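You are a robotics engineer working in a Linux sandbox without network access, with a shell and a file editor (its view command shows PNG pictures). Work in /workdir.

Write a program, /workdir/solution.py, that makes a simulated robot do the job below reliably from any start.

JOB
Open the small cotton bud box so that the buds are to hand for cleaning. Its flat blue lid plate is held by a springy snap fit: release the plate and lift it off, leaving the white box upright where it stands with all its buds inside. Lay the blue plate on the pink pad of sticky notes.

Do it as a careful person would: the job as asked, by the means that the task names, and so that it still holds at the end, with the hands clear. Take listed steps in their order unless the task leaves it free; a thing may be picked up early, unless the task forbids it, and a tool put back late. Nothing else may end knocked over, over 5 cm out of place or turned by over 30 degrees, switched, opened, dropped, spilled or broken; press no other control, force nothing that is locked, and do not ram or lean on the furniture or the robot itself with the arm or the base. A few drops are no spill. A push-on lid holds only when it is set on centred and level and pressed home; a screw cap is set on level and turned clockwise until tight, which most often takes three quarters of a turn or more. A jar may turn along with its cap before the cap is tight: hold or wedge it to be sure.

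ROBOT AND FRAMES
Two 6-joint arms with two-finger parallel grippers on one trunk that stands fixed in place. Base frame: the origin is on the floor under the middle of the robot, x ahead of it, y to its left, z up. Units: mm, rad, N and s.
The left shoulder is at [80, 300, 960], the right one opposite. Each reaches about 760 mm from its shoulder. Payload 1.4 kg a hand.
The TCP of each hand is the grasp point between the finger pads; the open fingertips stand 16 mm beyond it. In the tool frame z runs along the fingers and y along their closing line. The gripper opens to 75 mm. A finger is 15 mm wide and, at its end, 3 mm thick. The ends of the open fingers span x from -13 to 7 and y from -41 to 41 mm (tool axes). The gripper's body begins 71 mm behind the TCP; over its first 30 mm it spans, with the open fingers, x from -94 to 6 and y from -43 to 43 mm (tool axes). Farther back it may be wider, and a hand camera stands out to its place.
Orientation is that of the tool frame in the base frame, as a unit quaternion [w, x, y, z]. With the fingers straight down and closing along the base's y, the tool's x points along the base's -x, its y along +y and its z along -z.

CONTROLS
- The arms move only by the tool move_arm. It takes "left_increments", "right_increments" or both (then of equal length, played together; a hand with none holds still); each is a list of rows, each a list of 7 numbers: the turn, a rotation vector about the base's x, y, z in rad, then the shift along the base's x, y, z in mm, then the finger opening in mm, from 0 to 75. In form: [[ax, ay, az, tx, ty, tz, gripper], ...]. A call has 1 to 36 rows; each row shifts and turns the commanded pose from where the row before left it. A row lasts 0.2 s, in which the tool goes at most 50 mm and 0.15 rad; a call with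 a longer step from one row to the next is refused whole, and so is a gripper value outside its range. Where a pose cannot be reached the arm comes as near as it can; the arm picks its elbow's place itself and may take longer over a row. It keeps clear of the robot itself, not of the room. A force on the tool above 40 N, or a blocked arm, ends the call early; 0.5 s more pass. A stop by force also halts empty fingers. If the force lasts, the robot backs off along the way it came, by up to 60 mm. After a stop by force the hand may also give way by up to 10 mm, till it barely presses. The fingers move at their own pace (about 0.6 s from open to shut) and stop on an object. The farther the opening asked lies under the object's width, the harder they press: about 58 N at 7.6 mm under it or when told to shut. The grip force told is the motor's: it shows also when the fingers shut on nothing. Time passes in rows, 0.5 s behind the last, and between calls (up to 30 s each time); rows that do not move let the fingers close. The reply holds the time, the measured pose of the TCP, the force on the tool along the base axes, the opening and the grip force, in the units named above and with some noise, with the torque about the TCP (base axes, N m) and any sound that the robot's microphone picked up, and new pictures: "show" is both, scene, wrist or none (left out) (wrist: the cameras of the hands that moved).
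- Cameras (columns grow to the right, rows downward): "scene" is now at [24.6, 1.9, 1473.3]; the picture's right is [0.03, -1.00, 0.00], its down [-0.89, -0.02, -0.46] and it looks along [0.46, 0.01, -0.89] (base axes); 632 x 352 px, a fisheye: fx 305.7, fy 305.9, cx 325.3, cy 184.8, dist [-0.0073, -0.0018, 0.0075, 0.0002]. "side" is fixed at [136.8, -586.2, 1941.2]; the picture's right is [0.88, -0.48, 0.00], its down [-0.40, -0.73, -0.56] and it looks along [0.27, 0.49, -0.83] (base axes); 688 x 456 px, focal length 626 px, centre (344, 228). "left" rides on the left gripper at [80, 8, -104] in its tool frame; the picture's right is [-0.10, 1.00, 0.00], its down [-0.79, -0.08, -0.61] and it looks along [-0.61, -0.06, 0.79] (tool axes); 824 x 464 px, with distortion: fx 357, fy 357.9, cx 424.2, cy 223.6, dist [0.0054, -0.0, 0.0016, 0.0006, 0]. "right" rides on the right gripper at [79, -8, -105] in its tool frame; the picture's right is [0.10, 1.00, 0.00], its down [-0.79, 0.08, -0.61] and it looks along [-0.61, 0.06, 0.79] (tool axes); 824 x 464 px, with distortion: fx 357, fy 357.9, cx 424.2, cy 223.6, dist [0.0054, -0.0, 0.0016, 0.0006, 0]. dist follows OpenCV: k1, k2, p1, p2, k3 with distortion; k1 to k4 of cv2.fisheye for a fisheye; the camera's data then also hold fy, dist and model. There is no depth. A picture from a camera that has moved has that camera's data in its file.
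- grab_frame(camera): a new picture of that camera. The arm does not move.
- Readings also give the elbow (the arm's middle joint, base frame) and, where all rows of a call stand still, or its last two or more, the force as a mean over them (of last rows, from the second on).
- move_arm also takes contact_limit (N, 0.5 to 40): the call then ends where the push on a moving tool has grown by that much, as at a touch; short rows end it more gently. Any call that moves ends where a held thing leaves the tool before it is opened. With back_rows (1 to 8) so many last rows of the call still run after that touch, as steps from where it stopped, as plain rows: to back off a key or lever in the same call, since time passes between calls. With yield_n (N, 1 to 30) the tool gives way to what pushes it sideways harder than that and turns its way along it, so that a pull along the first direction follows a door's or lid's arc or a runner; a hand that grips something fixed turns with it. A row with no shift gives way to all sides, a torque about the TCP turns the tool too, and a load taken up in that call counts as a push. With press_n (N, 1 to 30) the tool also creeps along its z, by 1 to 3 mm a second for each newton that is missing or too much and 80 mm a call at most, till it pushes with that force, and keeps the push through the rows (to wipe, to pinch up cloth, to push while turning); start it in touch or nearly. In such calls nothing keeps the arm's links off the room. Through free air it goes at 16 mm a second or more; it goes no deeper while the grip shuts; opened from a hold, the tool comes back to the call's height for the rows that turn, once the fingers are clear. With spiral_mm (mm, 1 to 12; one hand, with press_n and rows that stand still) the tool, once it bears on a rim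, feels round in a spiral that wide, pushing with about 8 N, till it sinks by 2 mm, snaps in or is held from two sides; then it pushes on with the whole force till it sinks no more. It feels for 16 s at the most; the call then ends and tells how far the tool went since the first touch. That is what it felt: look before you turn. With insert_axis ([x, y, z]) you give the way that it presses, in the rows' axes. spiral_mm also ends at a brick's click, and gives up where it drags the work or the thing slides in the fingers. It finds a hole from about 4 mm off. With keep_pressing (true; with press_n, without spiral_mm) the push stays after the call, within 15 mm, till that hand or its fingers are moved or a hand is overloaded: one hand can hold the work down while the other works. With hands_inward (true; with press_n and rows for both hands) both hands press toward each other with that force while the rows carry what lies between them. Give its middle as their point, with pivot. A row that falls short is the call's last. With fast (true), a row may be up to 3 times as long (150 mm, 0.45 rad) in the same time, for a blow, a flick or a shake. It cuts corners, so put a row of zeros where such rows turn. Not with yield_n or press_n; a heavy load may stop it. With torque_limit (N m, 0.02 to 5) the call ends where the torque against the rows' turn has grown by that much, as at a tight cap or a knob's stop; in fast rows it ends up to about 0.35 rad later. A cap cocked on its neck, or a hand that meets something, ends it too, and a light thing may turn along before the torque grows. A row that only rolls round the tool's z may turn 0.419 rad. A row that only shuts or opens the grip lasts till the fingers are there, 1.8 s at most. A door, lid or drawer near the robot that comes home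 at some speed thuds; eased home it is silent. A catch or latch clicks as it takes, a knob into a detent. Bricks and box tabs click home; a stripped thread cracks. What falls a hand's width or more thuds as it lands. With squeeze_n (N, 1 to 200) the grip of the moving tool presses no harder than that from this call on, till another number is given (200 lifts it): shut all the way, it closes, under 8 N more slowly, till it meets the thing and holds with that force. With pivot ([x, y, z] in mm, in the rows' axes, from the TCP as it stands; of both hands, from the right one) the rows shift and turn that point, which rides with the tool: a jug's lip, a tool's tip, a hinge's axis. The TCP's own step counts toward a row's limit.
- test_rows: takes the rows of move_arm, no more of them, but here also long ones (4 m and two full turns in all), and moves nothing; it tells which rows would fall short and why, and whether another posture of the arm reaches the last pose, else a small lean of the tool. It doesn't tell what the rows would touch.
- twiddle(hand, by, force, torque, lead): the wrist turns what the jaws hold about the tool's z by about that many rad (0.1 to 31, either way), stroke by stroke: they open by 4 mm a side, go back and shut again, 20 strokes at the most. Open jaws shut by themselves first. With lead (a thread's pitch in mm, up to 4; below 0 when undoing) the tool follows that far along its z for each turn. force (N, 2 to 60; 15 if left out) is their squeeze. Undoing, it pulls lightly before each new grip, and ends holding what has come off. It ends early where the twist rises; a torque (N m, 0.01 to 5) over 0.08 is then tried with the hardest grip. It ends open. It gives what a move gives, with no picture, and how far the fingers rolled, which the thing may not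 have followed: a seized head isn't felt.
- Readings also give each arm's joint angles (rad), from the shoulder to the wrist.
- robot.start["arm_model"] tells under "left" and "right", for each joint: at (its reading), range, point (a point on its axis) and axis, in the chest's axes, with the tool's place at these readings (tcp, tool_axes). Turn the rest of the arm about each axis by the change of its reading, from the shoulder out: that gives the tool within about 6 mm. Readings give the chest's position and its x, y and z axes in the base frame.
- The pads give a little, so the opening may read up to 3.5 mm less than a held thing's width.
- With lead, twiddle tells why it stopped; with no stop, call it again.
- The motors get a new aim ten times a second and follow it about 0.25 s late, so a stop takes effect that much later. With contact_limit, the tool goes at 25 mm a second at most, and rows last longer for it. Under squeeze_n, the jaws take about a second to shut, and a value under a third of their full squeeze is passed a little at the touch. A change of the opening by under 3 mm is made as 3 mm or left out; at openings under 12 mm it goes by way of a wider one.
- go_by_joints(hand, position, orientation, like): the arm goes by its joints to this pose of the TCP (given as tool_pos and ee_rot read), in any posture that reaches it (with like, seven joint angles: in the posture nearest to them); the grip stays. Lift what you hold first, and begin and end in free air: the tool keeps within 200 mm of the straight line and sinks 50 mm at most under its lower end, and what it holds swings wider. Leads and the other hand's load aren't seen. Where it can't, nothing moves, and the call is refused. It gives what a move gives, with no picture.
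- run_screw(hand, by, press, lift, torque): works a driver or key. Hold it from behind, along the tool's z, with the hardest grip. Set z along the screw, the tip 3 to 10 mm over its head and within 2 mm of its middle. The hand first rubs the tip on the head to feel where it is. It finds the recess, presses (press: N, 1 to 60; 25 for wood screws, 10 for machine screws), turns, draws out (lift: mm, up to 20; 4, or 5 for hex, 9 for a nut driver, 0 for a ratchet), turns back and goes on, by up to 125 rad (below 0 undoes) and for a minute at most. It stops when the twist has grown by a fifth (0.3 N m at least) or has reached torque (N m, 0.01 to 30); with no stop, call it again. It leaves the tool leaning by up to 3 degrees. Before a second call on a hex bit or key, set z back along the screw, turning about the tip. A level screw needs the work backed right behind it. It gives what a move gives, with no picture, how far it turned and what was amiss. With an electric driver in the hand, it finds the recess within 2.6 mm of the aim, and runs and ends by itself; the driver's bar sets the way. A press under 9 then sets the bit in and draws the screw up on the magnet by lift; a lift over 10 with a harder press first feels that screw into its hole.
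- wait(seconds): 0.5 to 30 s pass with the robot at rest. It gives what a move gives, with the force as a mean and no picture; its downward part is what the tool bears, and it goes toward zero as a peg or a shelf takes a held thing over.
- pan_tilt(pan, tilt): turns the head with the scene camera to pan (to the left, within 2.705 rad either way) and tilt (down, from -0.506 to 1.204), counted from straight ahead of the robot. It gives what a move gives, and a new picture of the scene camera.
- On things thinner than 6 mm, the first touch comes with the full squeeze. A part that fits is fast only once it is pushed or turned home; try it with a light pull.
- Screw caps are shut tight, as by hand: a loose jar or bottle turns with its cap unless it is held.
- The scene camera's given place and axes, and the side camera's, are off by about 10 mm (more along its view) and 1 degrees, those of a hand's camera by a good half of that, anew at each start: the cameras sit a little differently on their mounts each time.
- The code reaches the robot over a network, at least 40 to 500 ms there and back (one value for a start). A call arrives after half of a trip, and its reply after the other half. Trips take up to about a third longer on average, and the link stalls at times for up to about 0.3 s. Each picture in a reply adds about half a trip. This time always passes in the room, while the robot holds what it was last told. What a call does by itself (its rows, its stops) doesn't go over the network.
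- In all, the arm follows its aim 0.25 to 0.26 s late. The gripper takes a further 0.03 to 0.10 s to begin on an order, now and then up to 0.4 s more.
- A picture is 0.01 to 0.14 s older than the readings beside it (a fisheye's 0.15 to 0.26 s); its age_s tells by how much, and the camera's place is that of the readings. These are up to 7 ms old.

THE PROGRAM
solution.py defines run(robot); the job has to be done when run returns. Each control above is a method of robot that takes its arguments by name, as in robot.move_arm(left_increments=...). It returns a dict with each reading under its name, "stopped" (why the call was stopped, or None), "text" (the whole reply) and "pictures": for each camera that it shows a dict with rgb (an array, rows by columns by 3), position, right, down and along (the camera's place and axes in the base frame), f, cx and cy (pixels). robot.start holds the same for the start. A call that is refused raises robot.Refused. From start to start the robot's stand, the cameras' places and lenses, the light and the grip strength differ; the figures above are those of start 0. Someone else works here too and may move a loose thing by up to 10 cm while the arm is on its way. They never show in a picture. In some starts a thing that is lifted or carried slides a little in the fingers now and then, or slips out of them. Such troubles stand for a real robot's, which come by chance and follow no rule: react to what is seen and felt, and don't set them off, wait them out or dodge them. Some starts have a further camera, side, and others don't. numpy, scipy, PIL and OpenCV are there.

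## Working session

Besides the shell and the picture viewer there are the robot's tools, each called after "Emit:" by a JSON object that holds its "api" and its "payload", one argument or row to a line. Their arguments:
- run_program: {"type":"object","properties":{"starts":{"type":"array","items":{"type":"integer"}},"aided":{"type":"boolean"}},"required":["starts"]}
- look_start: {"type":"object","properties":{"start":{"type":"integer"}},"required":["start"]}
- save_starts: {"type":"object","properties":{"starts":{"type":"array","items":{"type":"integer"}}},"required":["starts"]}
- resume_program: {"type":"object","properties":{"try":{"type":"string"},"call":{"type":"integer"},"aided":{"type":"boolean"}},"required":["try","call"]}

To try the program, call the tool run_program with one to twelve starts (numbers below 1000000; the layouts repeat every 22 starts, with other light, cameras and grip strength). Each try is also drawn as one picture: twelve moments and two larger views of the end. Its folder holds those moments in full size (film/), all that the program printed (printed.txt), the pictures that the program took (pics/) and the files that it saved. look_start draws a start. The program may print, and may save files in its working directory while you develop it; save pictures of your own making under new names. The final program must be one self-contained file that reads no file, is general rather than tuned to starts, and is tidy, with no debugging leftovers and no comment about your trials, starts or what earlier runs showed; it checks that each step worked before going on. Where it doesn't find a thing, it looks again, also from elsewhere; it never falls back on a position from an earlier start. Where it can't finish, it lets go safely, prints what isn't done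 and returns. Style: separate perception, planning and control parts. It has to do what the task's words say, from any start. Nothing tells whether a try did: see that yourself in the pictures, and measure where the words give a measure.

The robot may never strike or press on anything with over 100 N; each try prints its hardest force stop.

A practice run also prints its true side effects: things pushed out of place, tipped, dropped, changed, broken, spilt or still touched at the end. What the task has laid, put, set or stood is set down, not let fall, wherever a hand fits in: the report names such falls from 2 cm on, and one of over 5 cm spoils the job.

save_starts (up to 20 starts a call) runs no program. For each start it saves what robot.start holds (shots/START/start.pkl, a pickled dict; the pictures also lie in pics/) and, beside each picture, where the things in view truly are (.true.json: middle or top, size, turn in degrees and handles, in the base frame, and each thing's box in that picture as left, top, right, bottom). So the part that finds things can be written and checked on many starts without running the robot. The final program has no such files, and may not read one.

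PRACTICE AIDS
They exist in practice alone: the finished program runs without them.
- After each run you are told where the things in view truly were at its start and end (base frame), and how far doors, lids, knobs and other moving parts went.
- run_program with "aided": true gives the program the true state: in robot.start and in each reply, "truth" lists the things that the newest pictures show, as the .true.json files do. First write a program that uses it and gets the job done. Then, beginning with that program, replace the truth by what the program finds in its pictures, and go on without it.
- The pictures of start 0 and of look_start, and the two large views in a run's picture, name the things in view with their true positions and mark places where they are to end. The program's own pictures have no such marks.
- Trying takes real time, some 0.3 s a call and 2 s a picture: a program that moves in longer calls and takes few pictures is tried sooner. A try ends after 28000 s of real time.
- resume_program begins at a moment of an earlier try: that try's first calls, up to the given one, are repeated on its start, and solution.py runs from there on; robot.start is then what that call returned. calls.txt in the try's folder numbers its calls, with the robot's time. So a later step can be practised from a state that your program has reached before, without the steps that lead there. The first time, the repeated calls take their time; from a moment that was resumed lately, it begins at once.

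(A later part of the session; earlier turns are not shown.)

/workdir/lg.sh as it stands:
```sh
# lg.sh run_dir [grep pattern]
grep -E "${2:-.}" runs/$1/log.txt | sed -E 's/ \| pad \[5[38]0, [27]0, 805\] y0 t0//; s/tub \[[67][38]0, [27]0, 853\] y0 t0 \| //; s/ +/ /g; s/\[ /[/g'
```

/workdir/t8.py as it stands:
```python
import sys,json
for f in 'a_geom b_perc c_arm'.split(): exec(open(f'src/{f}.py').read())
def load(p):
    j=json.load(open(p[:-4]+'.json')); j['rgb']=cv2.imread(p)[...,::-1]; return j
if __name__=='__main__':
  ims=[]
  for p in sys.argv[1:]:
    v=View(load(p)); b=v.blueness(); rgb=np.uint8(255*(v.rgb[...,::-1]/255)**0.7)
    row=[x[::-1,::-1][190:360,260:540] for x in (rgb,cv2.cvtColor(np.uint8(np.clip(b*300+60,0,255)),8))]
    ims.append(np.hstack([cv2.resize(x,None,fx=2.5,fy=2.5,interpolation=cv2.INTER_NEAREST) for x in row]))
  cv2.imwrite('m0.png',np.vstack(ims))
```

```bash
cd /workdir; sh lg.sh 028_start0
```

```text
 shift [-5.8 1.5 -6.3]
 shift [-11.8 -4.7 5.3]
== raise_arms #6 t9 
 spot blue plate [659.1 81.1 974.7] [0. 0. -0.6]
 spot pink pad [528.1 82.9 833.7] [0. 0. 1.2]
 grip left 75.0 -> 75.0 g0.1 #13 t14 tip [572.4 224.7 1063.4] box [680, 70, 921] y0 t0 | lid [680, 70, 932] y0 t0
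 grip right 0 -> 0.0 g42.8 #15 t16 tip [574.8 -225.9 1064.7] box [680, 70, 921] y0 t0 | lid [680, 70, 932] y0 t0
 locate blue plate #18 t20 [686.2 68.6 919.9] [0.3 2.6 0.9] moved [27.2 -12.2 -54.8]
 -> [692.4 68.1 926.6] skew right [-0.2 -2.6 0. ]
 pry angles [2. 54. 78.]
 locate blue plate #20 t22 [692.5 64.5 929.1] [-0.2 -0.1 0.5] moved [-0. -3.6 2.5]
 -> [692.4 64.6 929. ] skew right [-0.1 -2.5 0. ]
 pry angles [2. 54. 78.]
== sight_with_prier #21 t23 
 locate blue plate #23 t26 [686.4 61.5 943. ] [-4.8 -1.2 1.1] moved [-6. -3.1 13.9]
 -> [685. 67.2 939.3] skew left [4.8 1.2 0. ]
 locate blue plate #25 t27 [684.2 68.7 943. ] [-0.1 -0.1 0.7] moved [-0.7 1.5 3.7]
 -> [684.1 68.7 942.8] skew left [4.8 1.3 0. ]
 edge #27 t30 moved [-4.1 0.2 4.7] roll -0.2 tip [-68.2 -0.5 -4.1] [10.2 0.1 0.2]
 edge #30 t34 moved [0.8 -0.3 0.5] roll -0.6 tip [-51.5 0.8 -22.6] [9. -0. 0.5]
 slide [9.5 0.1 -1.9] -> [639.3 68.9 924.6]
 edge #32 t35 moved [-0.5 0.1 0.2] roll -0.4 tip [-41. 0.9 -23.5] [8.9 -0.1 0.1]
 grip left 58.0 -> 67.3 g8.2 #33 t37 tip [639.6 68.8 924.5] tub [681, 70, 853] y0 t0 | box [681, 70, 921] y0 t0 | lid [681, 70, 932] y0 t0
 grip left 75.0 -> 75.0 g0.1 #35 t38 tip [639.6 68.7 924.7] tub [681, 70, 853] y0 t0 | box [681, 70, 921] y0 t0 | lid [681, 70, 932] y0 t0
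 edge #37 t38 moved [10.2 2.4 5.5] roll -0.5 tip [-50.9 -1.6 -29. ] [8.8 -0.1 0.2]
 edge #40 t42 moved [-8.7 -1. -4.7] roll -0.7 tip [-42.1 0.9 -17.3] [9. -0.1 0.2]
 edge #43 t46 moved [-1. 1. -0.5] roll -1.3 tip [-49.4 -0.8 -20.5] [9. -0.1 0.6]
 slide [6.4 -0. -4. ] -> [637.2 68.4 925. ]
 edge #45 t48 moved [1. -0.2 0.4] roll -1.6 tip [-44.6 -1.2 -23.9] [9. -0. 0.8]
 heard: pop
 grip left 58.0 -> 65.7 g14.2 #46 t50 tip [637.6 68.2 925. ] tub [681, 70, 853] y0 t0 | box [681, 70, 921] y0 t0 | lid [681, 70, 931] y-1 t0
 grip left 55.0 -> 65.3 g55.7 #48 t51 tip [637.6 68.2 925. ] tub [681, 70, 853] y0 t0 | box [681, 70, 921] y0 t0 | lid [681, 70, 931] y-1 t0
== grip_walls #49 t51 tub [681, 70, 853] y0 t0 | box [681, 70, 921] y0 t0 | lid [681, 70, 931] y-1 t0
 bear right tip [691.6 33.3 919.3] cmd [-4.4 7.5 -1.6] [0.3 0.1 1.2] tub [681, 70, 853] y0 t0 | box [681, 71, 921] y0 t0 | lid [682, 72, 931] y-1 t0
 bear left tip [636.5 64.5 923.5] cmd [-15.4 -6.9 -42.6] [4.2 6.4 -2.9] tub [681, 70, 853] y0 t0 | box [682, 71, 921] y0 t0 | lid [682, 72, 931] y-1 t0
 bear right tip [692.2 34. 920.9] cmd [-9.7 13.4 -2.7] [0.2 0.3 2.2] tub [681, 70, 853] y0 t0 | box [682, 71, 921] y0 t0 | lid [682, 72, 931] y-1 t0
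== brace #59 t61 tub [681, 70, 853] y0 t0 | box [682, 71, 921] y0 t0 | lid [682, 72, 931] y-1 t0
 grip right 5 -> 6.0 g0.0 #61 t62 tip [692.1 34.1 920.8] tub [681, 70, 853] y0 t0 | box [682, 72, 921] y0 t0 | lid [682, 72, 937] y-1 t7
 grip right 9 -> 9.9 g0.0 #63 t63 tip [692.2 34.1 920.9] tub [681, 70, 853] y0 t0 | box [682, 72, 921] y0 t0 | lid [682, 72, 937] y-2 t7
 grip right 13 -> 12.9 g0.0 #65 t64 tip [692.2 34.1 920.9] tub [681, 70, 853] y0 t0 | box [682, 72, 921] y0 t0 | lid [682, 72, 937] y-2 t7
 bear right tip [692.7 33.5 920.4] cmd [-5.6 7.8 2.1] [0.2 -0.1 1.3] tub [681, 70, 853] y0 t0 | box [682, 72, 921] y0 t0 | lid [682, 72, 937] y-2 t7
 bear left tip [637.8 69.1 925.6] cmd [-0.5 -4.3 -1.5] [-0.3 0.2 -0.7] tub [681, 70, 853] y0 t0 | box [682, 74, 921] y0 t0 | lid [682, 74, 937] y-2 t7
 bear right tip [692.7 33.9 920.9] cmd [-1.4 1.3 1. ] [0.2 0.1 0.3] tub [681, 70, 853] y0 t0 | box [682, 74, 921] y0 t0 | lid [683, 73, 937] y-2 t7
== ease #72 t68 tub [681, 70, 853] y0 t0 | box [682, 74, 921] y0 t0 | lid [683, 73, 937] y-2 t7
== pry #73 t68 tub [681, 70, 853] y0 t0 | box [682, 74, 921] y0 t0 | lid [683, 73, 937] y-2 t7
 grip left 75.0 -> 75.0 g0.1 #75 t70 tip [637.7 67.4 925.6] tub [681, 70, 853] y0 t0 | box [682, 74, 921] y0 t0 | lid [682, 74, 933] y0 t0
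== release #77 t71 tub [681, 70, 853] y0 t0 | box [682, 74, 921] y0 t0 | lid [682, 74, 933] y0 t0
 edge #80 t73 moved [1.6 2.3 0.6] roll -0.2 tip [-67. -1.7 25.1] [15.9 -0.6 -1.6]
 edge #83 t77 moved [-0.7 -0.1 -0.9] roll -0.2 tip [-39.3 -0.7 6.8] [15.6 0.2 -0.1]
 edge #86 t81 moved [0.1 0.2 -0.3] roll -0.2 tip [-40.8 -0.7 5.8] [15.6 -0.3 -0.4]
 slide [10.8 0.1 -11.8] -> [651.2 72.7 941. ]
 edge #88 t83 moved [-0.1 0.1 0.4] roll -0.3 tip [-31.4 -0.3 -7.6] [15.9 -0.1 -0.2]
 grip left 58.0 -> 67.6 g8.8 #89 t85 tip [653.3 72. 943.2] tub [681, 70, 853] y0 t0 | box [683, 74, 921] y0 t0 | lid [683, 74, 935] y0 t1
 edge #93 t87 moved [1.2 -0.8 1.7] roll -0.6 tip [-30.6 -0.1 -7.1] [15.6 -0.1 0.4]
 plug True 0.34 0.38 0.38 0.42 0.46 0.52 0.53 0.55 0.60
== withdraw #97 t96 
== take_from_box #98 t99 box [683, 74, 921] y0 t0 | lid [542, 76, 962] y0 t7
 locate pink pad #101 t101 [528.2 63.8 817.6] [-0. 0.7 1.1] moved [-0.3 -19.1 -16.1]
 -> [529.7 63.9 818.8] skew left [4.9 0.6 0.1]
 locate pink pad #103 t102 [528.9 63.2 817.9] [-0.1 0.2 1.1] moved [-0.8 -0.7 -1. ]
 -> [529.3 63.4 818.2] skew left [5. 0.4 0.1]
 slide [-0.3 0.7 -9.4] -> [509.1 63.3 855.6]
 slide [-5.5 -0.4 -13.5] -> [507.2 62.4 844.9]
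 slide [-6.8 0.4 -15.1] -> [505.9 61. 836.4]
 slide [-6.7 1.9 -19.2] -> [502. 61.1 820.5]
 grip left 75.0 -> 74.6 g0.0 #110 t114 tip [502. 61. 820.5] box [683, 74, 921] y0 t0 | lid [535, 70, 812] y-1 t0 | pad [530, 71, 805] y0 t0
== lay #112 t116 box [683, 74, 921] y0 t0 | lid [535, 70, 812] y-1 t0 | pad [530, 71, 805] y0 t0
 locate blue plate #115 t118 [537.8 63.4 822. ] [0.1 -1.4 0.6] moved [8.6 -0.2 -0.7]
 -> [535.4 63.3 819.3] skew left [4.9 1.9 0. ]
== check #115 t118 box [683, 74, 921] y0 t0 | lid [535, 70, 812] y-1 t0 | pad [530, 71, 805] y0 t0
== withdraw #119 t124 
```

```bash
cd /workdir; sh lg.sh 028_start1 | tail -12;  sh lg.sh 028_start2 | tail -14; python t8.py $(ls runs/028_start1/pics/*left.png | tail -1) $(ls runs/028_start2/pics/*left.png | tail -2) $(ls runs/028_start0/pics/*left.png | sed -n '8p')
```

```text
 pry angles [2. 46. 74.]
 locate blue plate #20 t21 [736.8 15.4 931.9] [-0.4 -0.3 1. ] moved [2.3 -6.3 -0.1]
 -> [736.5 15.8 931.8] skew right [-0.2 -0.9 0. ]
 pry angles [2. 46. 74.]
== sight_with_prier #21 t23 
 locate blue plate #23 t26 [742.6 30.4 917.7] [-0.3 1.6 2.2] moved [6.4 14.6 -14.1]
 -> [745. 30.9 923. ] skew left [0.3 -1.6 -0. ]
 locate blue plate #25 t28 [744.1 28.1 924.2] [-0.7 0. 2.2] moved [-1. -2.8 1.2]
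 -> [744.2 28.8 924.3] skew left [1. -1.6 -0. ]
 edge #27 t30 None
 !! grip_walls: the plate's front edge is not where it was
 !! release: the plate's front edge is not where it was
== sight_with_prier #21 t25 
 locate blue plate #23 t28 [689.7 6.5 957.9] [-3.6 -3.9 0.3] moved [4.4 -17. 21.4]
 -> [685.5 10.7 944.4] skew left [3.6 3.9 0.1]
 locate blue plate #25 t29 [682.4 14.4 950.7] [-0. -0.2 0.7] moved [-3. 3.7 6.3]
 -> [682.3 14.4 950.4] skew left [3.6 4.1 0.1]
 edge #27 t32 moved [-7.9 3. 5.5] roll -0.1 tip [-64. -3.2 -2.7] [9.7 -0.1 0.2]
 edge #30 t36 moved [-0.6 -0.2 0.7] roll -0.3 tip [-51. -0.4 -23.7] [9.1 0.2 0. ]
 slide [9. 0.1 -0.8] -> [632.4 16.6 934. ]
 edge #32 t38 moved [0.5 -0.5 0.3] roll -0.2 tip [-41.8 0.7 -23. ] [8.9 0.3 -0.2]
 grip left 58.0 -> 67.6 g8.6 #33 t40 tip [633.1 15.9 933.4] box [680, 20, 921] y0 t0 | lid [680, 20, 932] y0 t0
 grip left 75.0 -> 74.9 g0.1 #35 t41 tip [633.1 15.9 933.4] box [680, 20, 921] y0 t0 | lid [680, 20, 932] y0 t0
 edge #37 t41 None
 !! grip_walls: the plate's front edge is not where it was
 !! release: the plate's front edge is not where it was
```

View /workdir/m0.png

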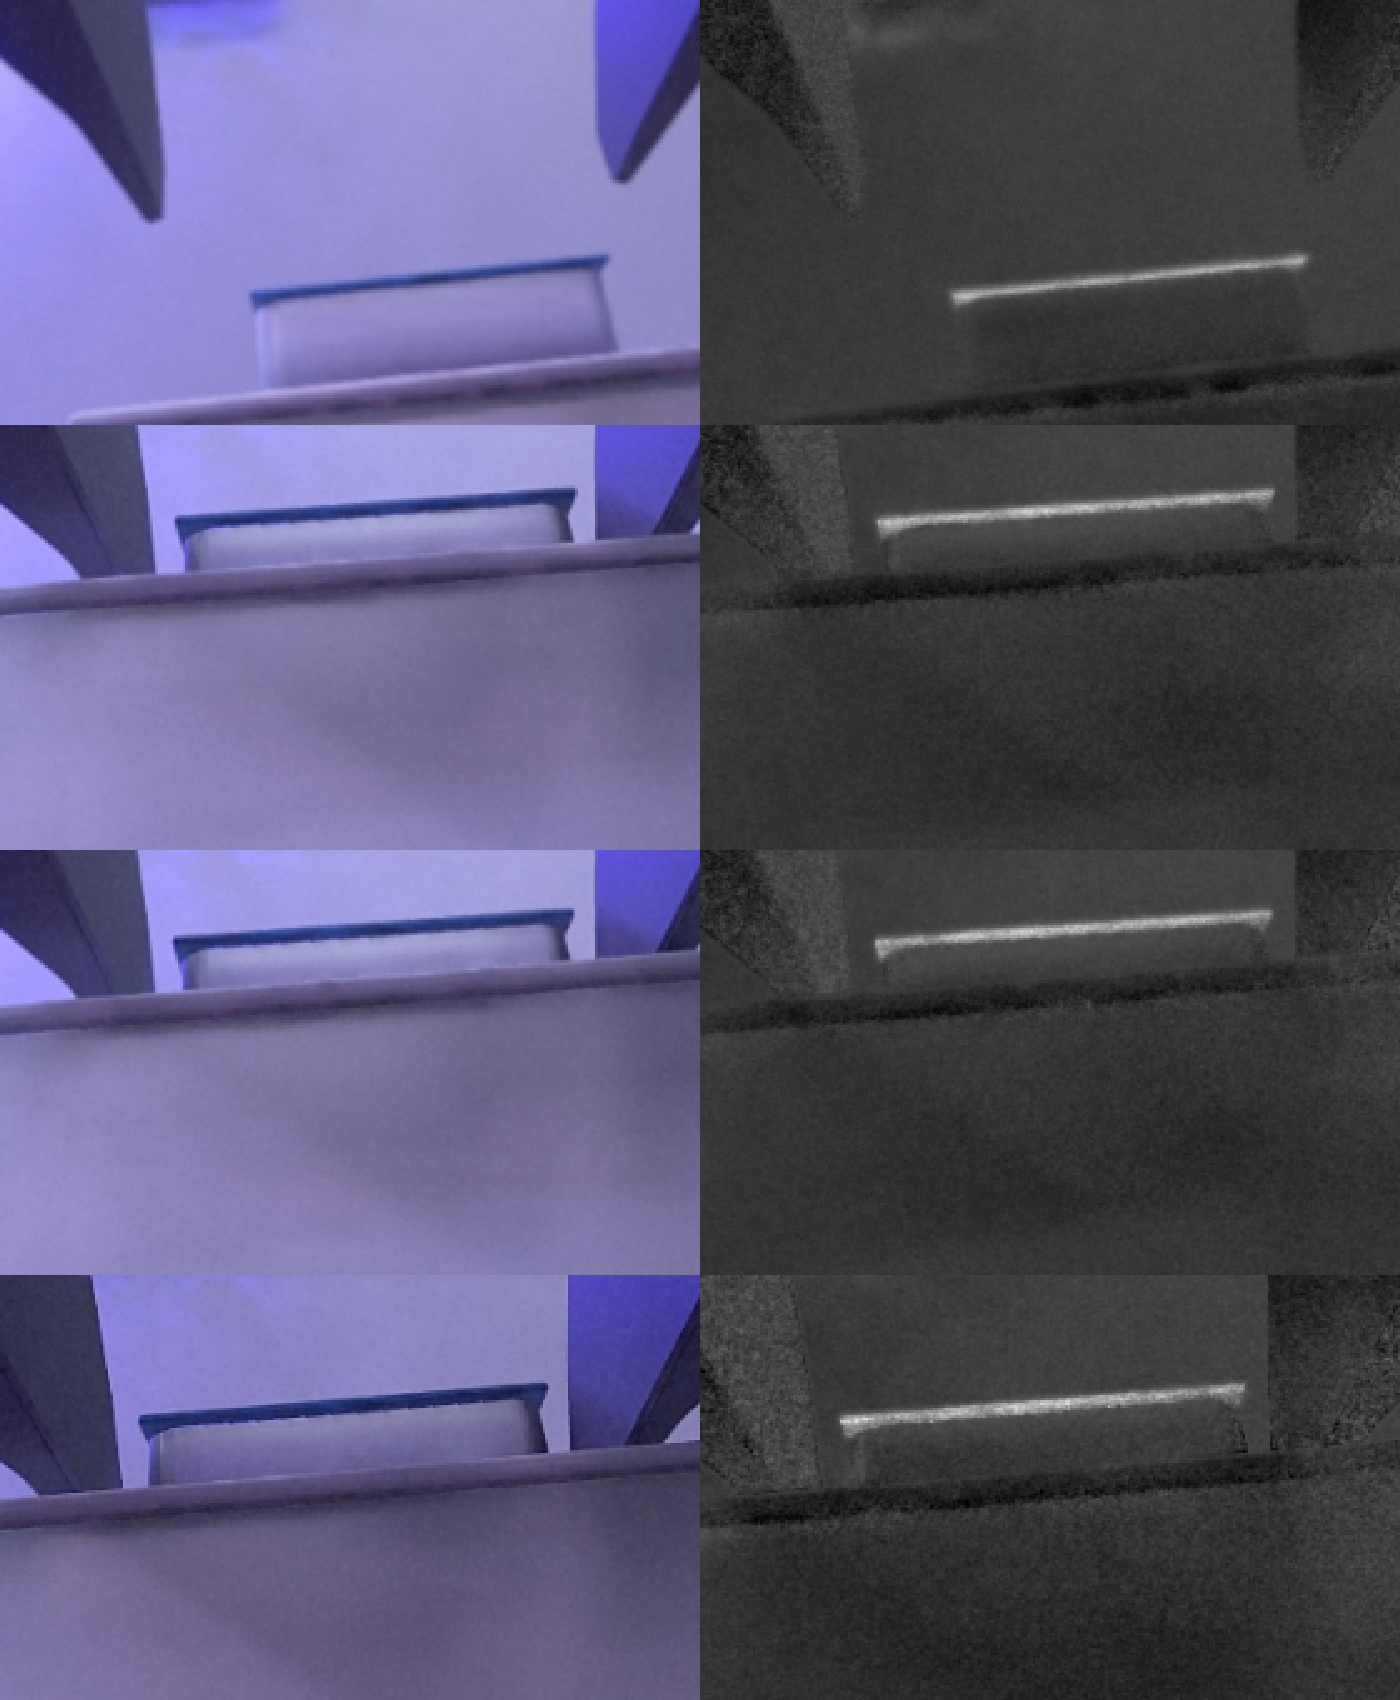

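```bash
cd /workdir; ls; wc -l src/*; cat mk.sh; cat src/a_geom.py src/b_perc.py
```

```text
an1.py
body.py
crop.py
devlib.py
geo.py
kin.py
lg.sh
list.py
m0.png
m1.png
mk.sh
mont.py
old
pics
pnp.py
runs
shots
solution.py
src
start0
t1.py
t10.py
t11.py
t12.py
t2.py
t3.py
t4.py
t5.py
t6.py
t7.py
t8.py
t9.py
vis.py
   83 src/a_geom.py
  260 src/b_perc.py
  175 src/c_arm.py
   78 src/d_plan.py
  226 src/e_job.py
   70 src/z_dev.py
  892 total
# mk.sh [verbosity | final]
cd /workdir; cat src/a_geom.py src/b_perc.py src/c_arm.py src/d_plan.py src/e_job.py > solution.py
if [ "$1" != final ]; then sed "s/VERBOSE/${1:-1}/" src/z_dev.py >> solution.py; [ -n "$2" ] && cat $2 >> solution.py; fi
python -c "import ast;ast.parse(open('solution.py').read());import solution"
"""Opens the cotton bud box and lays its blue lid plate on the pink pad.

One hand (the holder) grips the box by its walls, just under the plate. The other (the prier) sets its shut
fingers against a long wall and opens them, so that the upper one lifts the plate's brim out of the snap fit
and props it up. The holder then takes the plate by its edges and lays it on the pad.
"""
from collections import namedtuple

import cv2
import numpy as np
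from scipy.ndimage import map_coordinates
from scipy.optimize import least_squares
from scipy.spatial.transform import Rotation


class Setback(Exception):
    """A step did not work."""


# ---------------------------------------------------------------- geometry
# Poses are 4 x 4 matrices; lengths are in mm. A thing's frame lies in the middle of its top face,
# with x along its length, away from the robot.

LEVEL_TOOL = np.array([[0., 0., 1.], [0., 1., 0.], [-1., 0., 0.]])  # fingers ahead, camera below
FINGERTIP = np.array([5.0, 0.0, 16.0])  # midway between the fingers' corners on the camera's side (tool frame)
TIP_THICKNESS = 2.6
OPEN = 75.0


def pose(position=(0, 0, 0), rotation=np.eye(3)):
    result = np.eye(4)
    result[:3, :3], result[:3, 3] = rotation, position
    return result


def turn(vector):
    return Rotation.from_rotvec(vector).as_matrix()


def turn_between(start, end):
    """Rotation vector, in the outer frame, that leads from one pose to another."""
    return Rotation.from_matrix(end[:3, :3] @ start[:3, :3].T).as_rotvec()


def apply(frame, points):
    return np.asarray(points, float) @ frame[:3, :3].T + frame[:3, 3]


def within(frame, points):
    """Points of the outer frame, as seen from a pose."""
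    return (np.asarray(points, float) - frame[:3, 3]) @ frame[:3, :3]


def nudged(frame, shift=(0, 0, 0), spin=(0, 0, 0)):
    """The pose shifted along, and turned in place about, the outer frame's axes."""
    return pose(frame[:3, 3] + shift, turn(spin) @ frame[:3, :3])


def swung(frame, rotation, centre):
    """The pose turned about a point of the outer frame."""
    return pose(centre + rotation @ (frame[:3, 3] - centre), rotation @ frame[:3, :3])


def levelled(frame):
    return pose(frame[:3, 3], turn([0, 0, np.arctan2(frame[1, 0], frame[0, 0])]))


def distance(first, second):
    return np.linalg.norm(first[:3, 3] - second[:3, 3])


def tip_pose(position, pitch, yaw=0.0, roll=0.0):
    """Tool pose with the fingertips at a place. Degrees: pitch below the level, yaw to the left, roll."""
    axes = Rotation.from_euler("ZYX", [yaw, pitch, roll], degrees=True).as_matrix() @ LEVEL_TOOL
    return pose(position - axes @ FINGERTIP, axes)


def block_corners(size):
    length, width, height = size
    return np.array([(a * length / 2, b * width / 2, z) for z in (0, -height)
                     for a, b in ((-1, -1), (1, -1), (1, 1), (-1, 1))])


# -------------------------------------------------------------- perception

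class View:
    """A picture with its camera model; `correction` leads from the camera's given pose to its true one."""

    def __init__(self, picture, correction=np.eye(4)):
        self.rgb = picture["rgb"].astype(np.float32)
        self.light = cv2.GaussianBlur(self.rgb.mean(2), (0, 0), 0.7)
        self.cast = np.median((self.rgb[..., 1] + 12) / (self.rgb[..., 0] + 12))  # usual green over red
        axes = np.array([picture["right"], picture["down"], picture["along"]], float).T
        self.pose = correction @ pose(picture["position"], Rotation.from_matrix(axes).as_matrix())
        self.eye = self.pose[:3, 3]
        self.matrix = np.array([[picture["f"], 0, picture["cx"]],
                                [0, picture.get("fy", picture["f"]), picture["cy"]], [0, 0, 1]], float)
        self.dist = np.array(picture.get("dist", np.zeros(5)), float)
        self.lens = cv2.fisheye if picture.get("model") == "fisheye" else cv2

    def project(self, points):
        local = within(self.pose, np.atleast_2d(points))[None]
        return self.lens.projectPoints(local, np.zeros(3), np.zeros(3), self.matrix, self.dist)[0].reshape(-1, 2)

    def rays(self, pixels):
        """Directions through these pixels, scaled to a depth of one."""
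        flat = self.lens.undistortPoints(np.array(pixels, float).reshape(1, -1, 2), self.matrix, self.dist)
        return np.insert(flat.reshape(-1, 2), 2, 1, axis=1) @ self.pose[:3, :3].T

    def shows(self, pixels):
        """Which of these pixels lie clear of the picture's border."""
        return np.all((pixels > 3) & (pixels < np.array(self.light.shape[::-1]) - 4), axis=-1)

    def blueness(self):
        """Log of green over red, counted from the picture's cast; about 0.5 on the lid, in light or shade."""
        return np.log((self.rgb[..., 1] + 12) / (self.rgb[..., 0] + 12) / self.cast)

    def pinkness(self):
        """Excess of red over the picture's cast, as a share of its brightest red; about 0.3 on the pad."""
        return (self.rgb[..., 0] - self.rgb[..., 1] / self.cast) / np.percentile(self.rgb[..., 0], 99.5)


Thing = namedtuple("Thing", "name size colour level")
LID = Thing("blue plate", (92.0, 68.0, 1.5), View.blueness, 0.2)
PAD = Thing("pink pad", (76.0, 76.0, 10.0), View.pinkness, 0.15)
LID_FRONT, LID_SIDE = -LID.size[0] / 2, LID.size[1] / 2
LID_HEIGHT = 4.5   # with the dark plug under the plate
BOX_HEIGHT = 24.0  # with the lid on
BOX_WIDTH = 66.0
WORK_SPACE = np.array([[300, -550, 680], [950, 550, 1080]])


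def sample(image, pixels):
    return map_coordinates(image, [pixels[..., 1], pixels[..., 0]], order=1, mode="nearest")


def patches(colour, level, least_area):
    """Pixel lists of the connected patches in which a colour map exceeds a level."""
    mask = (cv2.GaussianBlur(colour, (0, 0), 0.8) > level).astype(np.uint8)
    count, labels, stats, _ = cv2.connectedComponentsWithStats(mask)
    return [np.argwhere(labels == i)[:, ::-1].astype(float) for i in range(1, count)
            if stats[i, cv2.CC_STAT_AREA] >= least_area]


def spot(view, thing):
    """Rough pose of a level thing anywhere in a view from above, or None. Its size tells its distance."""
    colour, (length, width, _) = thing.colour(view), thing.size
    found = []
    for pixels in patches(colour, thing.level, 80):
        rays = view.rays(pixels)
        if rays[:, 2].max() > -0.1 or not view.shows(pixels).all():
            continue
        flat = np.float32(1000 * rays[:, :2] / -rays[:, 2:])
        middle, sides, angle = cv2.minAreaRect(flat)
        if sides[0] < sides[1]:
            sides, angle = sides[::-1], angle + 90
        solid = len(pixels) / (cv2.contourArea(cv2.convexHull(np.float32(pixels))) + 1)
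        square = cv2.contourArea(cv2.convexHull(flat)) / (sides[0] * sides[1] + 1e-6)
        stretch = abs(np.log(sides[0] / (sides[1] + 1e-6) * width / length))
        if solid < 0.7 or square < 0.8 or stretch > 0.3:
            continue
        period = 90 if length == width else 180
        yaw = np.radians((angle + period / 2) % period - period / 2)
        place = view.eye + np.sqrt(length * width / (sides[0] * sides[1])) * np.r_[middle, -1000]
        if np.all((WORK_SPACE[0] < place) & (place < WORK_SPACE[1])):
            found.append((square - stretch + np.median(sample(colour, pixels)), pose(place, turn([0, 0, yaw]))))
    return max(found, key=lambda entry: entry[0])[1] if found else None


def varied(guess, view, change):
    """A thing's pose when the camera is off by a turn (rad) and the thing's place by a shift."""
    return nudged(swung(guess, turn(change[:3]), view.eye), change[3:])


def visible_corners(view, frame, size):
    """Corners of those faces of a block that face the camera, save its underside."""
    eye, corners = within(frame, view.eye), block_corners(size)
    facing = (corners[:, :2] * np.sign(eye[:2]) > 0) & (np.abs(eye[:2]) > np.array(size[:2]) / 2)
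    keep = facing.any(1) | ((corners[:, 2] == 0) & (eye[2] > 0))
    return corners[keep] if keep.any() else corners


def fit_extent(view, pixels, size, guess, spread):
    """Change of a block's pose that makes it reach as far as a patch in all directions, and the misfit in pixels."""
    angles = np.linspace(0, 2 * np.pi, 24, endpoint=False)
    directions = np.array([np.cos(angles), np.sin(angles)])
    extent = (pixels @ directions).max(0) + 0.5
    cut_off = ~view.shows(pixels[(pixels @ directions).argmax(0)])

    def misfit(change):
        frame = varied(guess, view, change)
        beyond = (view.project(apply(frame, visible_corners(view, frame, size))) @ directions).max(0) - extent
        return np.where(cut_off, np.minimum(beyond, 0), beyond)

    change = least_squares(lambda c: np.r_[misfit(c), c / spread], np.zeros(6), x_scale=spread).x
    return change, np.sqrt(np.mean(misfit(change) ** 2))


def outline_samples(view, frame, size):
    """Points (block frame) along a block's outline in the picture, with their outward normals and weights."""
    corners = visible_corners(view, frame, size)
    pixels = view.project(apply(frame, corners))
    hull = cv2.convexHull(pixels.astype(np.float32), returnPoints=False).ravel()
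    points, normals, weights = [], [], []
    for a, b in zip(hull, np.roll(hull, -1)):
        along = pixels[b] - pixels[a]
        length = np.linalg.norm(along)
        if not 1.5 < length < 2000:
            continue
        normal = np.array([along[1], -along[0]]) / length
        normal *= np.sign(normal @ (pixels[a] - pixels.mean(0)))
        for part in np.linspace(3 / length, 1 - 3 / length, int(length / 3)) if length > 12 else [0.5]:
            points.append(corners[a] + part * (corners[b] - corners[a]))
            normals.append(normal)
            weights.append(1.0 if length > 12 else 2.5)
    return np.array(points), np.array(normals), np.array(weights)


def fit_outline(view, colour, thing, guess, change, spread):
    """Refines a change of pose on the colour edges round a thing. Also gives the share of its outline found."""
    smooth = cv2.GaussianBlur(colour, (0, 0), 0.7)
    dark = 0.3 * np.median(view.light)
    for reach in (5.0, 3.5, 2.5, 2.5):
        frame = varied(guess, view, change)
        points, normals, weights = outline_samples(view, frame, thing.size)
        if len(points) < 10:
            return change, 0.0
        pixels = view.project(apply(frame, points))
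        steps = np.arange(-reach, reach + 0.01, 0.25)
        lines = pixels[:, None] + steps[None, :, None] * normals[:, None]
        fall = sample(smooth, lines - normals[:, None]) - sample(smooth, lines + normals[:, None])
        crest = np.clip(fall - 0.6 * fall.max(1, keepdims=True), 0, None) + 1e-9
        edges = pixels + normals * ((crest * steps).sum(1) / crest.sum(1))[:, None]
        behind_finger = sample(view.light, pixels + 5 * normals) < dark
        good = (fall.max(1) > 0.6 * thing.level) & ~behind_finger & view.shows(pixels)
        if good.sum() < 10:
            return change, 0.0

        def misfit(c):
            return ((view.project(apply(varied(guess, view, c), points[good])) - edges[good]) * normals[good]).sum(1)

        def cost(c):
            error = misfit(c)
            return np.r_[weights[good] * error / np.sqrt(1 + np.abs(error) / 0.7), c / spread]

        change = least_squares(cost, change, x_scale=spread).x
    return change, np.sum(np.abs(misfit(change)) < 1.0) / len(points)


def locate(view, thing, guess, degrees, millimetres):
    """Pose of a thing that is expected within so much of a guess, or None."""
    colour = thing.colour(view)
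    spread = np.r_[np.radians(np.broadcast_to(degrees, 3)), np.full(3, millimetres)]
    span = np.ptp(view.project(apply(guess, block_corners(thing.size))), axis=0).max()
    best, best_share = None, 0.55
    for pixels in patches(colour, thing.level, span):
        if not 0.45 * span < np.ptp(pixels, axis=0).max() < 2.2 * span:
            continue
        change, error = fit_extent(view, pixels, thing.size, guess, spread)
        if error < 2 + 0.04 * span:
            change, share = fit_outline(view, colour, thing, guess, change, spread)
            if share > best_share:
                best, best_share = varied(guess, view, change), share
    return best


def front_corners(view, pixels):
    """The two ends of the lid's front face in a patch that shows the lid from below, or None."""
    columns = np.unique(pixels[:, 0])
    upper = np.array([pixels[pixels[:, 0] == column, 1].max() for column in columns])  # the camera hangs upside down
    keep = np.ones(len(columns), bool)
    for _ in range(4):
        line = np.polyfit(columns[keep], upper[keep], 1)
        error = np.abs(np.polyval(line, columns) - upper)
        keep = error <= max(np.percentile(error, 70), 1.0)
    if np.median(error) > 1:
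        return None
    tint = view.rgb[..., 1] - view.cast * view.rgb[..., 0]
    along = np.arange(columns[0] - 8, columns[-1] + 8, 0.25)
    depths = np.arange(-4, 1.1, 0.5)
    strip = sample(tint, np.stack(np.broadcast_arrays(along, np.polyval(line, along) + depths[:, None]), axis=-1))
    across = np.convolve(strip.mean(1), np.ones(3), "same")
    middle = np.clip(np.argmax(across), 2, len(depths) - 3)
    profile = np.convolve(strip[middle - 2:middle + 3].mean(0), np.ones(5) / 5, "same")
    ends = []
    for places, values in ((along, profile), (along[::-1], profile[::-1])):
        ends.append(places[np.argmax(values > 0.5 * np.median(values[48:100]))])
    return np.column_stack([ends, np.polyval(line, ends) + depths[middle]])


def front_edge(view, guess, leeway):
    """The lid's pose, with its place and roll measured from its front face; None if it is not near the guess."""
    ends = np.array([[LID_FRONT, side * LID_SIDE, -LID.size[2] / 2] for side in (-1, 1)])
    span = np.ptp(view.project(apply(guess, ends))[:, 0])
    ahead = guess[:3, 0]
    for pixels in sorted(patches(view.blueness(), 1.25 * LID.level, span), key=len, reverse=True):
        corners = front_corners(view, pixels) if 0.7 * span < np.ptp(pixels[:, 0]) < 1.4 * span else None
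        if corners is None:
            continue
        rays = view.rays(corners)
        rays /= (rays @ ahead)[:, None]
        across = rays[1] - rays[0]
        middle = view.eye + rays.mean(0) * LID.size[1] / np.linalg.norm(across)
        across *= np.sign(across @ guess[:3, 1]) / np.linalg.norm(across)
        axes = np.column_stack([ahead, across, np.cross(ahead, across)])
        found = pose(middle - axes @ ends.mean(0), axes)
        if np.linalg.norm(middle - apply(guess, ends.mean(0))) < leeway:
            return found
    return None


def plug_shows(view, lid):
    """Whether the lid's dark plug is seen under its front edge, rather than the box's white wall."""
    def light(depth):
        return sample(view.light, view.project(apply(lid, [(LID_FRONT, y, -depth) for y in range(-24, 25, 2)])))

    return np.median(light(LID_HEIGHT) / np.percentile(view.light, 70)) < 0.55


def camera_shift(view, tool, opening):
    """How far a hand camera sits from its given place (tool axes), told by where it sees the fingertips."""
    half = np.array([0, (opening + TIP_THICKNESS) / 2, 0])
    rays = []
    for tip in (FINGERTIP - half, FINGERTIP + half):
        expected, root = view.project(apply(tool, [tip, tip - [8, 0, 30]]))
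        outward = (expected - root) / np.linalg.norm(expected - root)
        corner = np.int32(expected) - 55
        window = view.light[corner[1]:corner[1] + 110, corner[0]:corner[0] + 110]
        finger, behind = np.percentile(window, [3, 70])
        dark = patches(-window, -(finger + behind) / 2, 150)
        if behind < 1.6 * finger or not dark:
            return None
        pixels = max(dark, key=len) + corner
        reach = pixels @ outward
        end = pixels[reach > reach.max() - 2.0]
        if np.ptp(end, axis=0).max() > 14:
            return None
        rays.append(view.rays([end.mean(0) + 1.2 * outward])[0] @ tool[:3, :3])
    depths = np.linalg.lstsq(np.column_stack([-rays[0], rays[1]]), 2 * half, rcond=None)[0]
    shift = FINGERTIP - (depths[0] * rays[0] + depths[1] * rays[1]) / 2 - within(tool, view.eye)
    return shift if np.linalg.norm(shift) < 30 else None
```

```bash
cd /workdir; cat src/c_arm.py src/d_plan.py
```

```text
# ----------------------------------------------------------------- control

class Kinematics:
    """The six moving joints of one arm, from the robot's own model of it."""

    def __init__(self, start, hand):
        model = start["arm_model"][hand]
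        self.used = [i for i, axis in enumerate(model["axis"]) if np.any(axis)]
        axes = np.array(model["axis"], float)[self.used]
        self.axes = axes / np.linalg.norm(axes, axis=1, keepdims=True)
        self.points = np.array(model["point"], float)[self.used]
        self.rest = np.array(model["at"], float)[self.used]
        self.low, self.high = np.array(model["range"], float)[self.used].T
        self.chest = pose(start["chest position"], np.array(start["chest axes"], float).T)
        self.tool = pose(model["tcp"], Rotation.from_matrix(np.array(model["tool_axes"]).T).as_matrix())

    def forward(self, angles):
        """Tool pose and its Jacobian."""
        frame, axes, points = self.chest, [], []
        for axis, point, rotation in zip(self.axes, self.points, turn(self.axes * (angles - self.rest)[:, None])):
            axes.append(frame[:3, :3] @ axis)
            points.append(apply(frame, point))
            frame = frame @ pose(point - rotation @ point, rotation)
        frame = frame @ self.tool
        return frame, np.vstack([np.cross(axes, frame[:3, 3] - np.array(points)).T, np.array(axes).T])

    def inverse(self, target, angles):
        """Joint angles for a tool pose, sought from the given ones, and how far off they leave it."""
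        scale = np.array([1, 1, 1, 200, 200, 200.0])
        for _ in range(40):
            frame, jacobian = self.forward(angles)
            error = scale * np.r_[target[:3, 3] - frame[:3, 3], turn_between(frame, target)]
            if np.linalg.norm(error) < 0.01:
                break
            jacobian = scale[:, None] * jacobian
            step = np.linalg.solve(jacobian.T @ jacobian + 4 * np.eye(6), jacobian.T @ error)
            angles = np.clip(angles + step * min(1, 0.3 / np.abs(step).max()), self.low, self.high)
        return angles, np.linalg.norm(error)


class Link:
    """The robot, with its newest readings and all that its microphone has heard."""

    def __init__(self, robot):
        self.robot, self.reply, self.sounds = robot, robot.start, []

    def call(self, name, **arguments):
        self.reply = {**self.reply, "stopped": None, **getattr(self.robot, name)(**arguments)}
        for line in self.reply["text"].splitlines():
            if line.startswith("heard:"):
                self.sounds += line.replace(",", " ").split()[1:]
        return self.reply

    def look_round(self, pan, tilt):
        self.call("pan_tilt", pan=pan, tilt=tilt)
        self.call("wait", seconds=0.5)
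        return View(self.call("grab_frame", camera="scene")["pictures"]["scene"])


class Arm:
    """One arm with its gripper and camera.

    Each joint is commanded ahead by as much as its friction holds it back. The hand lies a few degrees from
    how it is read; `skew` holds that turn. Poses given to and by the methods are the hand's true ones.
    """

    FRICTION = np.array([4.5, 17.0, 11.0, 10.0, 7.0, 3.0]) / 1000  # rad
    STIFFNESS = np.array([80.0, 80.0, 80.0, 10.0, 10.0, 10.0])     # N m / rad

    def __init__(self, link, hand):
        self.link, self.hand = link, hand
        self.side = 1 if hand == "left" else -1
        self.model = Kinematics(link.reply, hand)
        self.command = self.reading()
        self.opening = OPEN
        self.camera_shift = np.zeros(3)
        self.skew = np.eye(3)
        self.lag = np.array([-self.FRICTION, self.FRICTION])

    def read(self, name):
        return self.link.reply[f"{self.hand}_{name}"]

    def reading(self):
        w, x, y, z = self.read("ee_rot")
        return pose(self.read("tool_pos"), Rotation.from_quat([x, y, z, w]).as_matrix())

    def tip(self):
        return apply(self.reading(), FINGERTIP)

    def tool(self):
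        return swung(self.reading(), self.skew, self.tip())

    def as_read(self, frame):
        return swung(frame, self.skew.T, apply(frame, FINGERTIP))

    def angles(self, reading):
        return self.model.inverse(reading, np.array(self.read("joint angles"))[self.model.used])[0]

    def look(self):
        picture = self.link.call("grab_frame", camera=self.hand)["pictures"][self.hand]
        return View(picture, self.tool() @ pose(self.camera_shift) @ np.linalg.inv(self.reading()))

    def level_by(self, frame):
        """Learns the skew from a level thing that was just seen at this pose. Gives the thing's true pose."""
        rotation = levelled(frame)[:3, :3] @ frame[:3, :3].T
        self.skew = rotation @ self.skew
        return swung(frame, rotation, self.tip())

    def send(self, commands, **options):
        """Plays commanded poses, one a row."""
        rows, last = [], self.command
        for command in commands:
            spin, shift = turn_between(last, command), command[:3, 3] - last[:3, 3]
            parts = int(max(np.linalg.norm(spin) / 0.145, np.linalg.norm(shift) / 48)) + 1
            rows += [[*map(float, spin / parts), *map(float, shift / parts), self.opening]] * parts
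            last = command
        for first in range(0, len(rows), 36):
            reply = self.link.call("move_arm", **{f"{self.hand}_increments": rows[first:first + 36]}, **options)
            if reply["stopped"]:
                self.command = self.reading()
                raise Setback(f"the {self.hand} arm was stopped ({reply['stopped']})")
        self.command = last

    def joint_path(self, target, step):
        """Joint angles along the straight way from where the tool is to a pose; None if it leaves the arm's reach."""
        start, target = self.reading(), self.as_read(target)
        path = [self.angles(start)]
        shift, spin = target[:3, 3] - start[:3, 3], turn_between(start, target)
        count = int(max(np.linalg.norm(shift), 250 * np.linalg.norm(spin)) / step) + 1
        for part in np.arange(1, count + 1) / count:
            angles, error = self.model.inverse(nudged(start, part * shift, part * spin), path[-1])
            if error > 1:
                return None
            path.append(angles)

    def can_reach(self, target, spare=10.0):
        return self.joint_path(nudged(target, (spare, 0, 0)), 40) is not None

    def move(self, target, step=25.0, learn=False):
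        """Straight to a pose, `step` mm a row. A move through free air can also tell how far the joints lag."""
        path = self.joint_path(target, step)
        if path is None:
            raise Setback(f"the {self.hand} hand cannot reach {np.round(target[:3, 3])}")
        side, commands = np.zeros(6), []
        for before, angles in zip(path, path[1:]):
            side = np.clip(side + (angles - before) / 0.0012, -1, 1)
            commands.append(self.model.forward(angles + self.lag.mean(0) + side * (self.lag[1] - self.lag[0]) / 2)[0])
        self.send(commands + commands[-1:])
        if learn:
            angles = self.angles(self.reading())
            behind = self.angles(self.command) - angles
            for joint in np.flatnonzero((np.abs(side) == 1) & ((angles - path[0]) * side > 0.005)):
                index = int(side[joint] > 0)
                self.lag[index, joint] += np.clip(0.6 * (behind[joint] - self.lag[index, joint]), -0.006, 0.006)

    def slide(self, shift, step):
        """Shifts the command as it stands, so that a stroke goes on with the same lag and play in the joints."""
        count = int(np.linalg.norm(shift) / step) + 1
        self.send([nudged(self.command, np.multiply(shift, min(row / count, 1))) for row in range(1, count + 2)])

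    def bear(self, target, force=(0, 0, 0), moment=(0, 0, 0)):
        """Commands a pose plus what makes the soft joints press there (N and N m, base axes)."""
        angles = self.angles(self.as_read(target))
        give = self.model.forward(angles)[1].T @ np.r_[np.array(force) / 1000, moment] / self.STIFFNESS
        start, end = self.angles(self.command), angles + self.lag.mean(0) + give
        self.send([self.model.forward(start + (end - start) * part)[0] for part in np.linspace(0, 1, 5)[1:]])

    def grip(self, opening, squeeze=200, rows=1):
        """Sets the fingers; gives the opening that they come to."""
        self.opening = float(opening)
        self.send([self.command] * rows, squeeze_n=squeeze)
        return self.read("grip_width")


# ---------------------------------------------------------------- planning
# Places are those of the fingertips. Unless told otherwise, they are in the frame of the thing worked on.
# `side` is 1 for the left hand and -1 for the right one.

HEAD_POSES = [(0.0, 0.85), (0.4, 0.85), (-0.4, 0.85), (0.0, 0.6), (0.0, 1.1)]
WALL_GRIP_X = LID_FRONT + 4.0  # the tapered fingers reach the walls and still pass under the plate's corners
PLATE_GRIP = np.array([LID_FRONT + 16.0, 0.0, -6.0])
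LEVEL_PITCH = 16.0  # leaves the hand camera hanging under the fingers, in front of what the box stands on
STEEP_PITCH = 42.0  # keeps the hand camera above the desk
PRY_X, PRY_Z = -2.0, -13.0
PRY_ANGLES = [(2, 54, 78), (2, 50, 76), (2, 46, 74), (2, 42, 70)]  # pitch, yaw and roll
PRELOAD = 2.5  # N


def choose_holder(lid):
    """The left hand holds, unless the box stands on the robot's right."""
    return "left" if lid[1, 3] > -40 else "right"


def rest_poses(side):
    """Base frame: the way up from the start, and poses aside of the work that show the fingertips against the wall."""
    way_up = tip_pose((421, 300 * side, 963), 70)
    return way_up, [tip_pose((574, 227 * side, 1071), pitch, yaw * side) for pitch, yaw in ((15, -10), (8, 5), (20, -20))]


def viewpoints(frame, places):
    """Poses from which the hand camera sees a thing, each turned towards it. A place is (back, aside, up, pitch)."""
    return [levelled(frame) @ tip_pose((-back, aside, up), pitch, -np.degrees(np.arctan2(aside, back + 130)))
            for back, aside, up, pitch in places]


def far_views(frame):
    return viewpoints(frame, [(180, 0, 80, 42), (180, 0, 60, 35), (170, 50, 70, 38), (170, -50, 70, 38), (220, 0, 40, 28)])


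def near_views(frame):
    return viewpoints(frame, [(115, 0, 55, 33), (125, 0, 55, 28), (125, 25, 55, 28), (125, -25, 55, 28)])


def desk_views(frame):
    return viewpoints(frame, [(100, 0, 100, 46), (95, 0, 115, 48), (95, 35, 105, 46), (95, -35, 105, 46), (130, 0, 120, 44)])


def pry_poses(prier, lid):
    """Gives the prier's pose for a place (along the box, out from its middle, up): the fingers lie one above
    the other and point as squarely at the long wall as the arm's reach allows."""
    def poser(pitch, yaw, roll):
        return lambda x, out, z: tip_pose((x, out * prier.side, z), pitch, -yaw * prier.side, -roll * prier.side)

    for angles in PRY_ANGLES:
        if prier.can_reach(lid @ poser(*angles)(PRY_X, LID_SIDE - 4, PRY_Z)):
            return poser(*angles)
    raise Setback("the box's long wall is out of reach")


def rolled_views(prier, lid, places):
    """Like viewpoints, for the rolled hand of the prier. A place is (along the box, out from its middle, up)."""
    side = prier.side
    return [levelled(lid) @ tip_pose((x, out * side, z), 12, -52 * side, -75 * side) for x, out, z in places]


PRY_FAR_VIEWS = [(-115, 10, 90), (-140, -10, 80), (-125, 50, 110)]
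PRY_NEAR_VIEWS = [(-55, 20, 60), (-70, 10, 70), (-80, 30, 60)]
PLATE_STROKE = [PLATE_GRIP + back for back in ((-32, 0, 32), (-11, 0, 11), (0, 0, 0))]


def wall_stroke(x):
    """Start, check and end of the way to the grip on the walls, which ends on the box's support."""
    return np.array([(LID_FRONT - 30, 0, 10 - BOX_HEIGHT), (LID_FRONT - 5, 0, 2.5 - BOX_HEIGHT), (x, 0, -0.5 - BOX_HEIGHT)])


def landing_arc(tilt):
    """The way down to the pad for a plate that hangs nose down by so many degrees, so that its far end does not slide."""
    reach = PAD.size[0] / 2 - PLATE_GRIP[0] + 5
    angles = np.radians(np.linspace(tilt + 4, 0, 4))
    return np.column_stack([PLATE_GRIP[0] + reach * (1 - np.cos(angles)), 0 * angles, reach * np.sin(angles) - 1])
```

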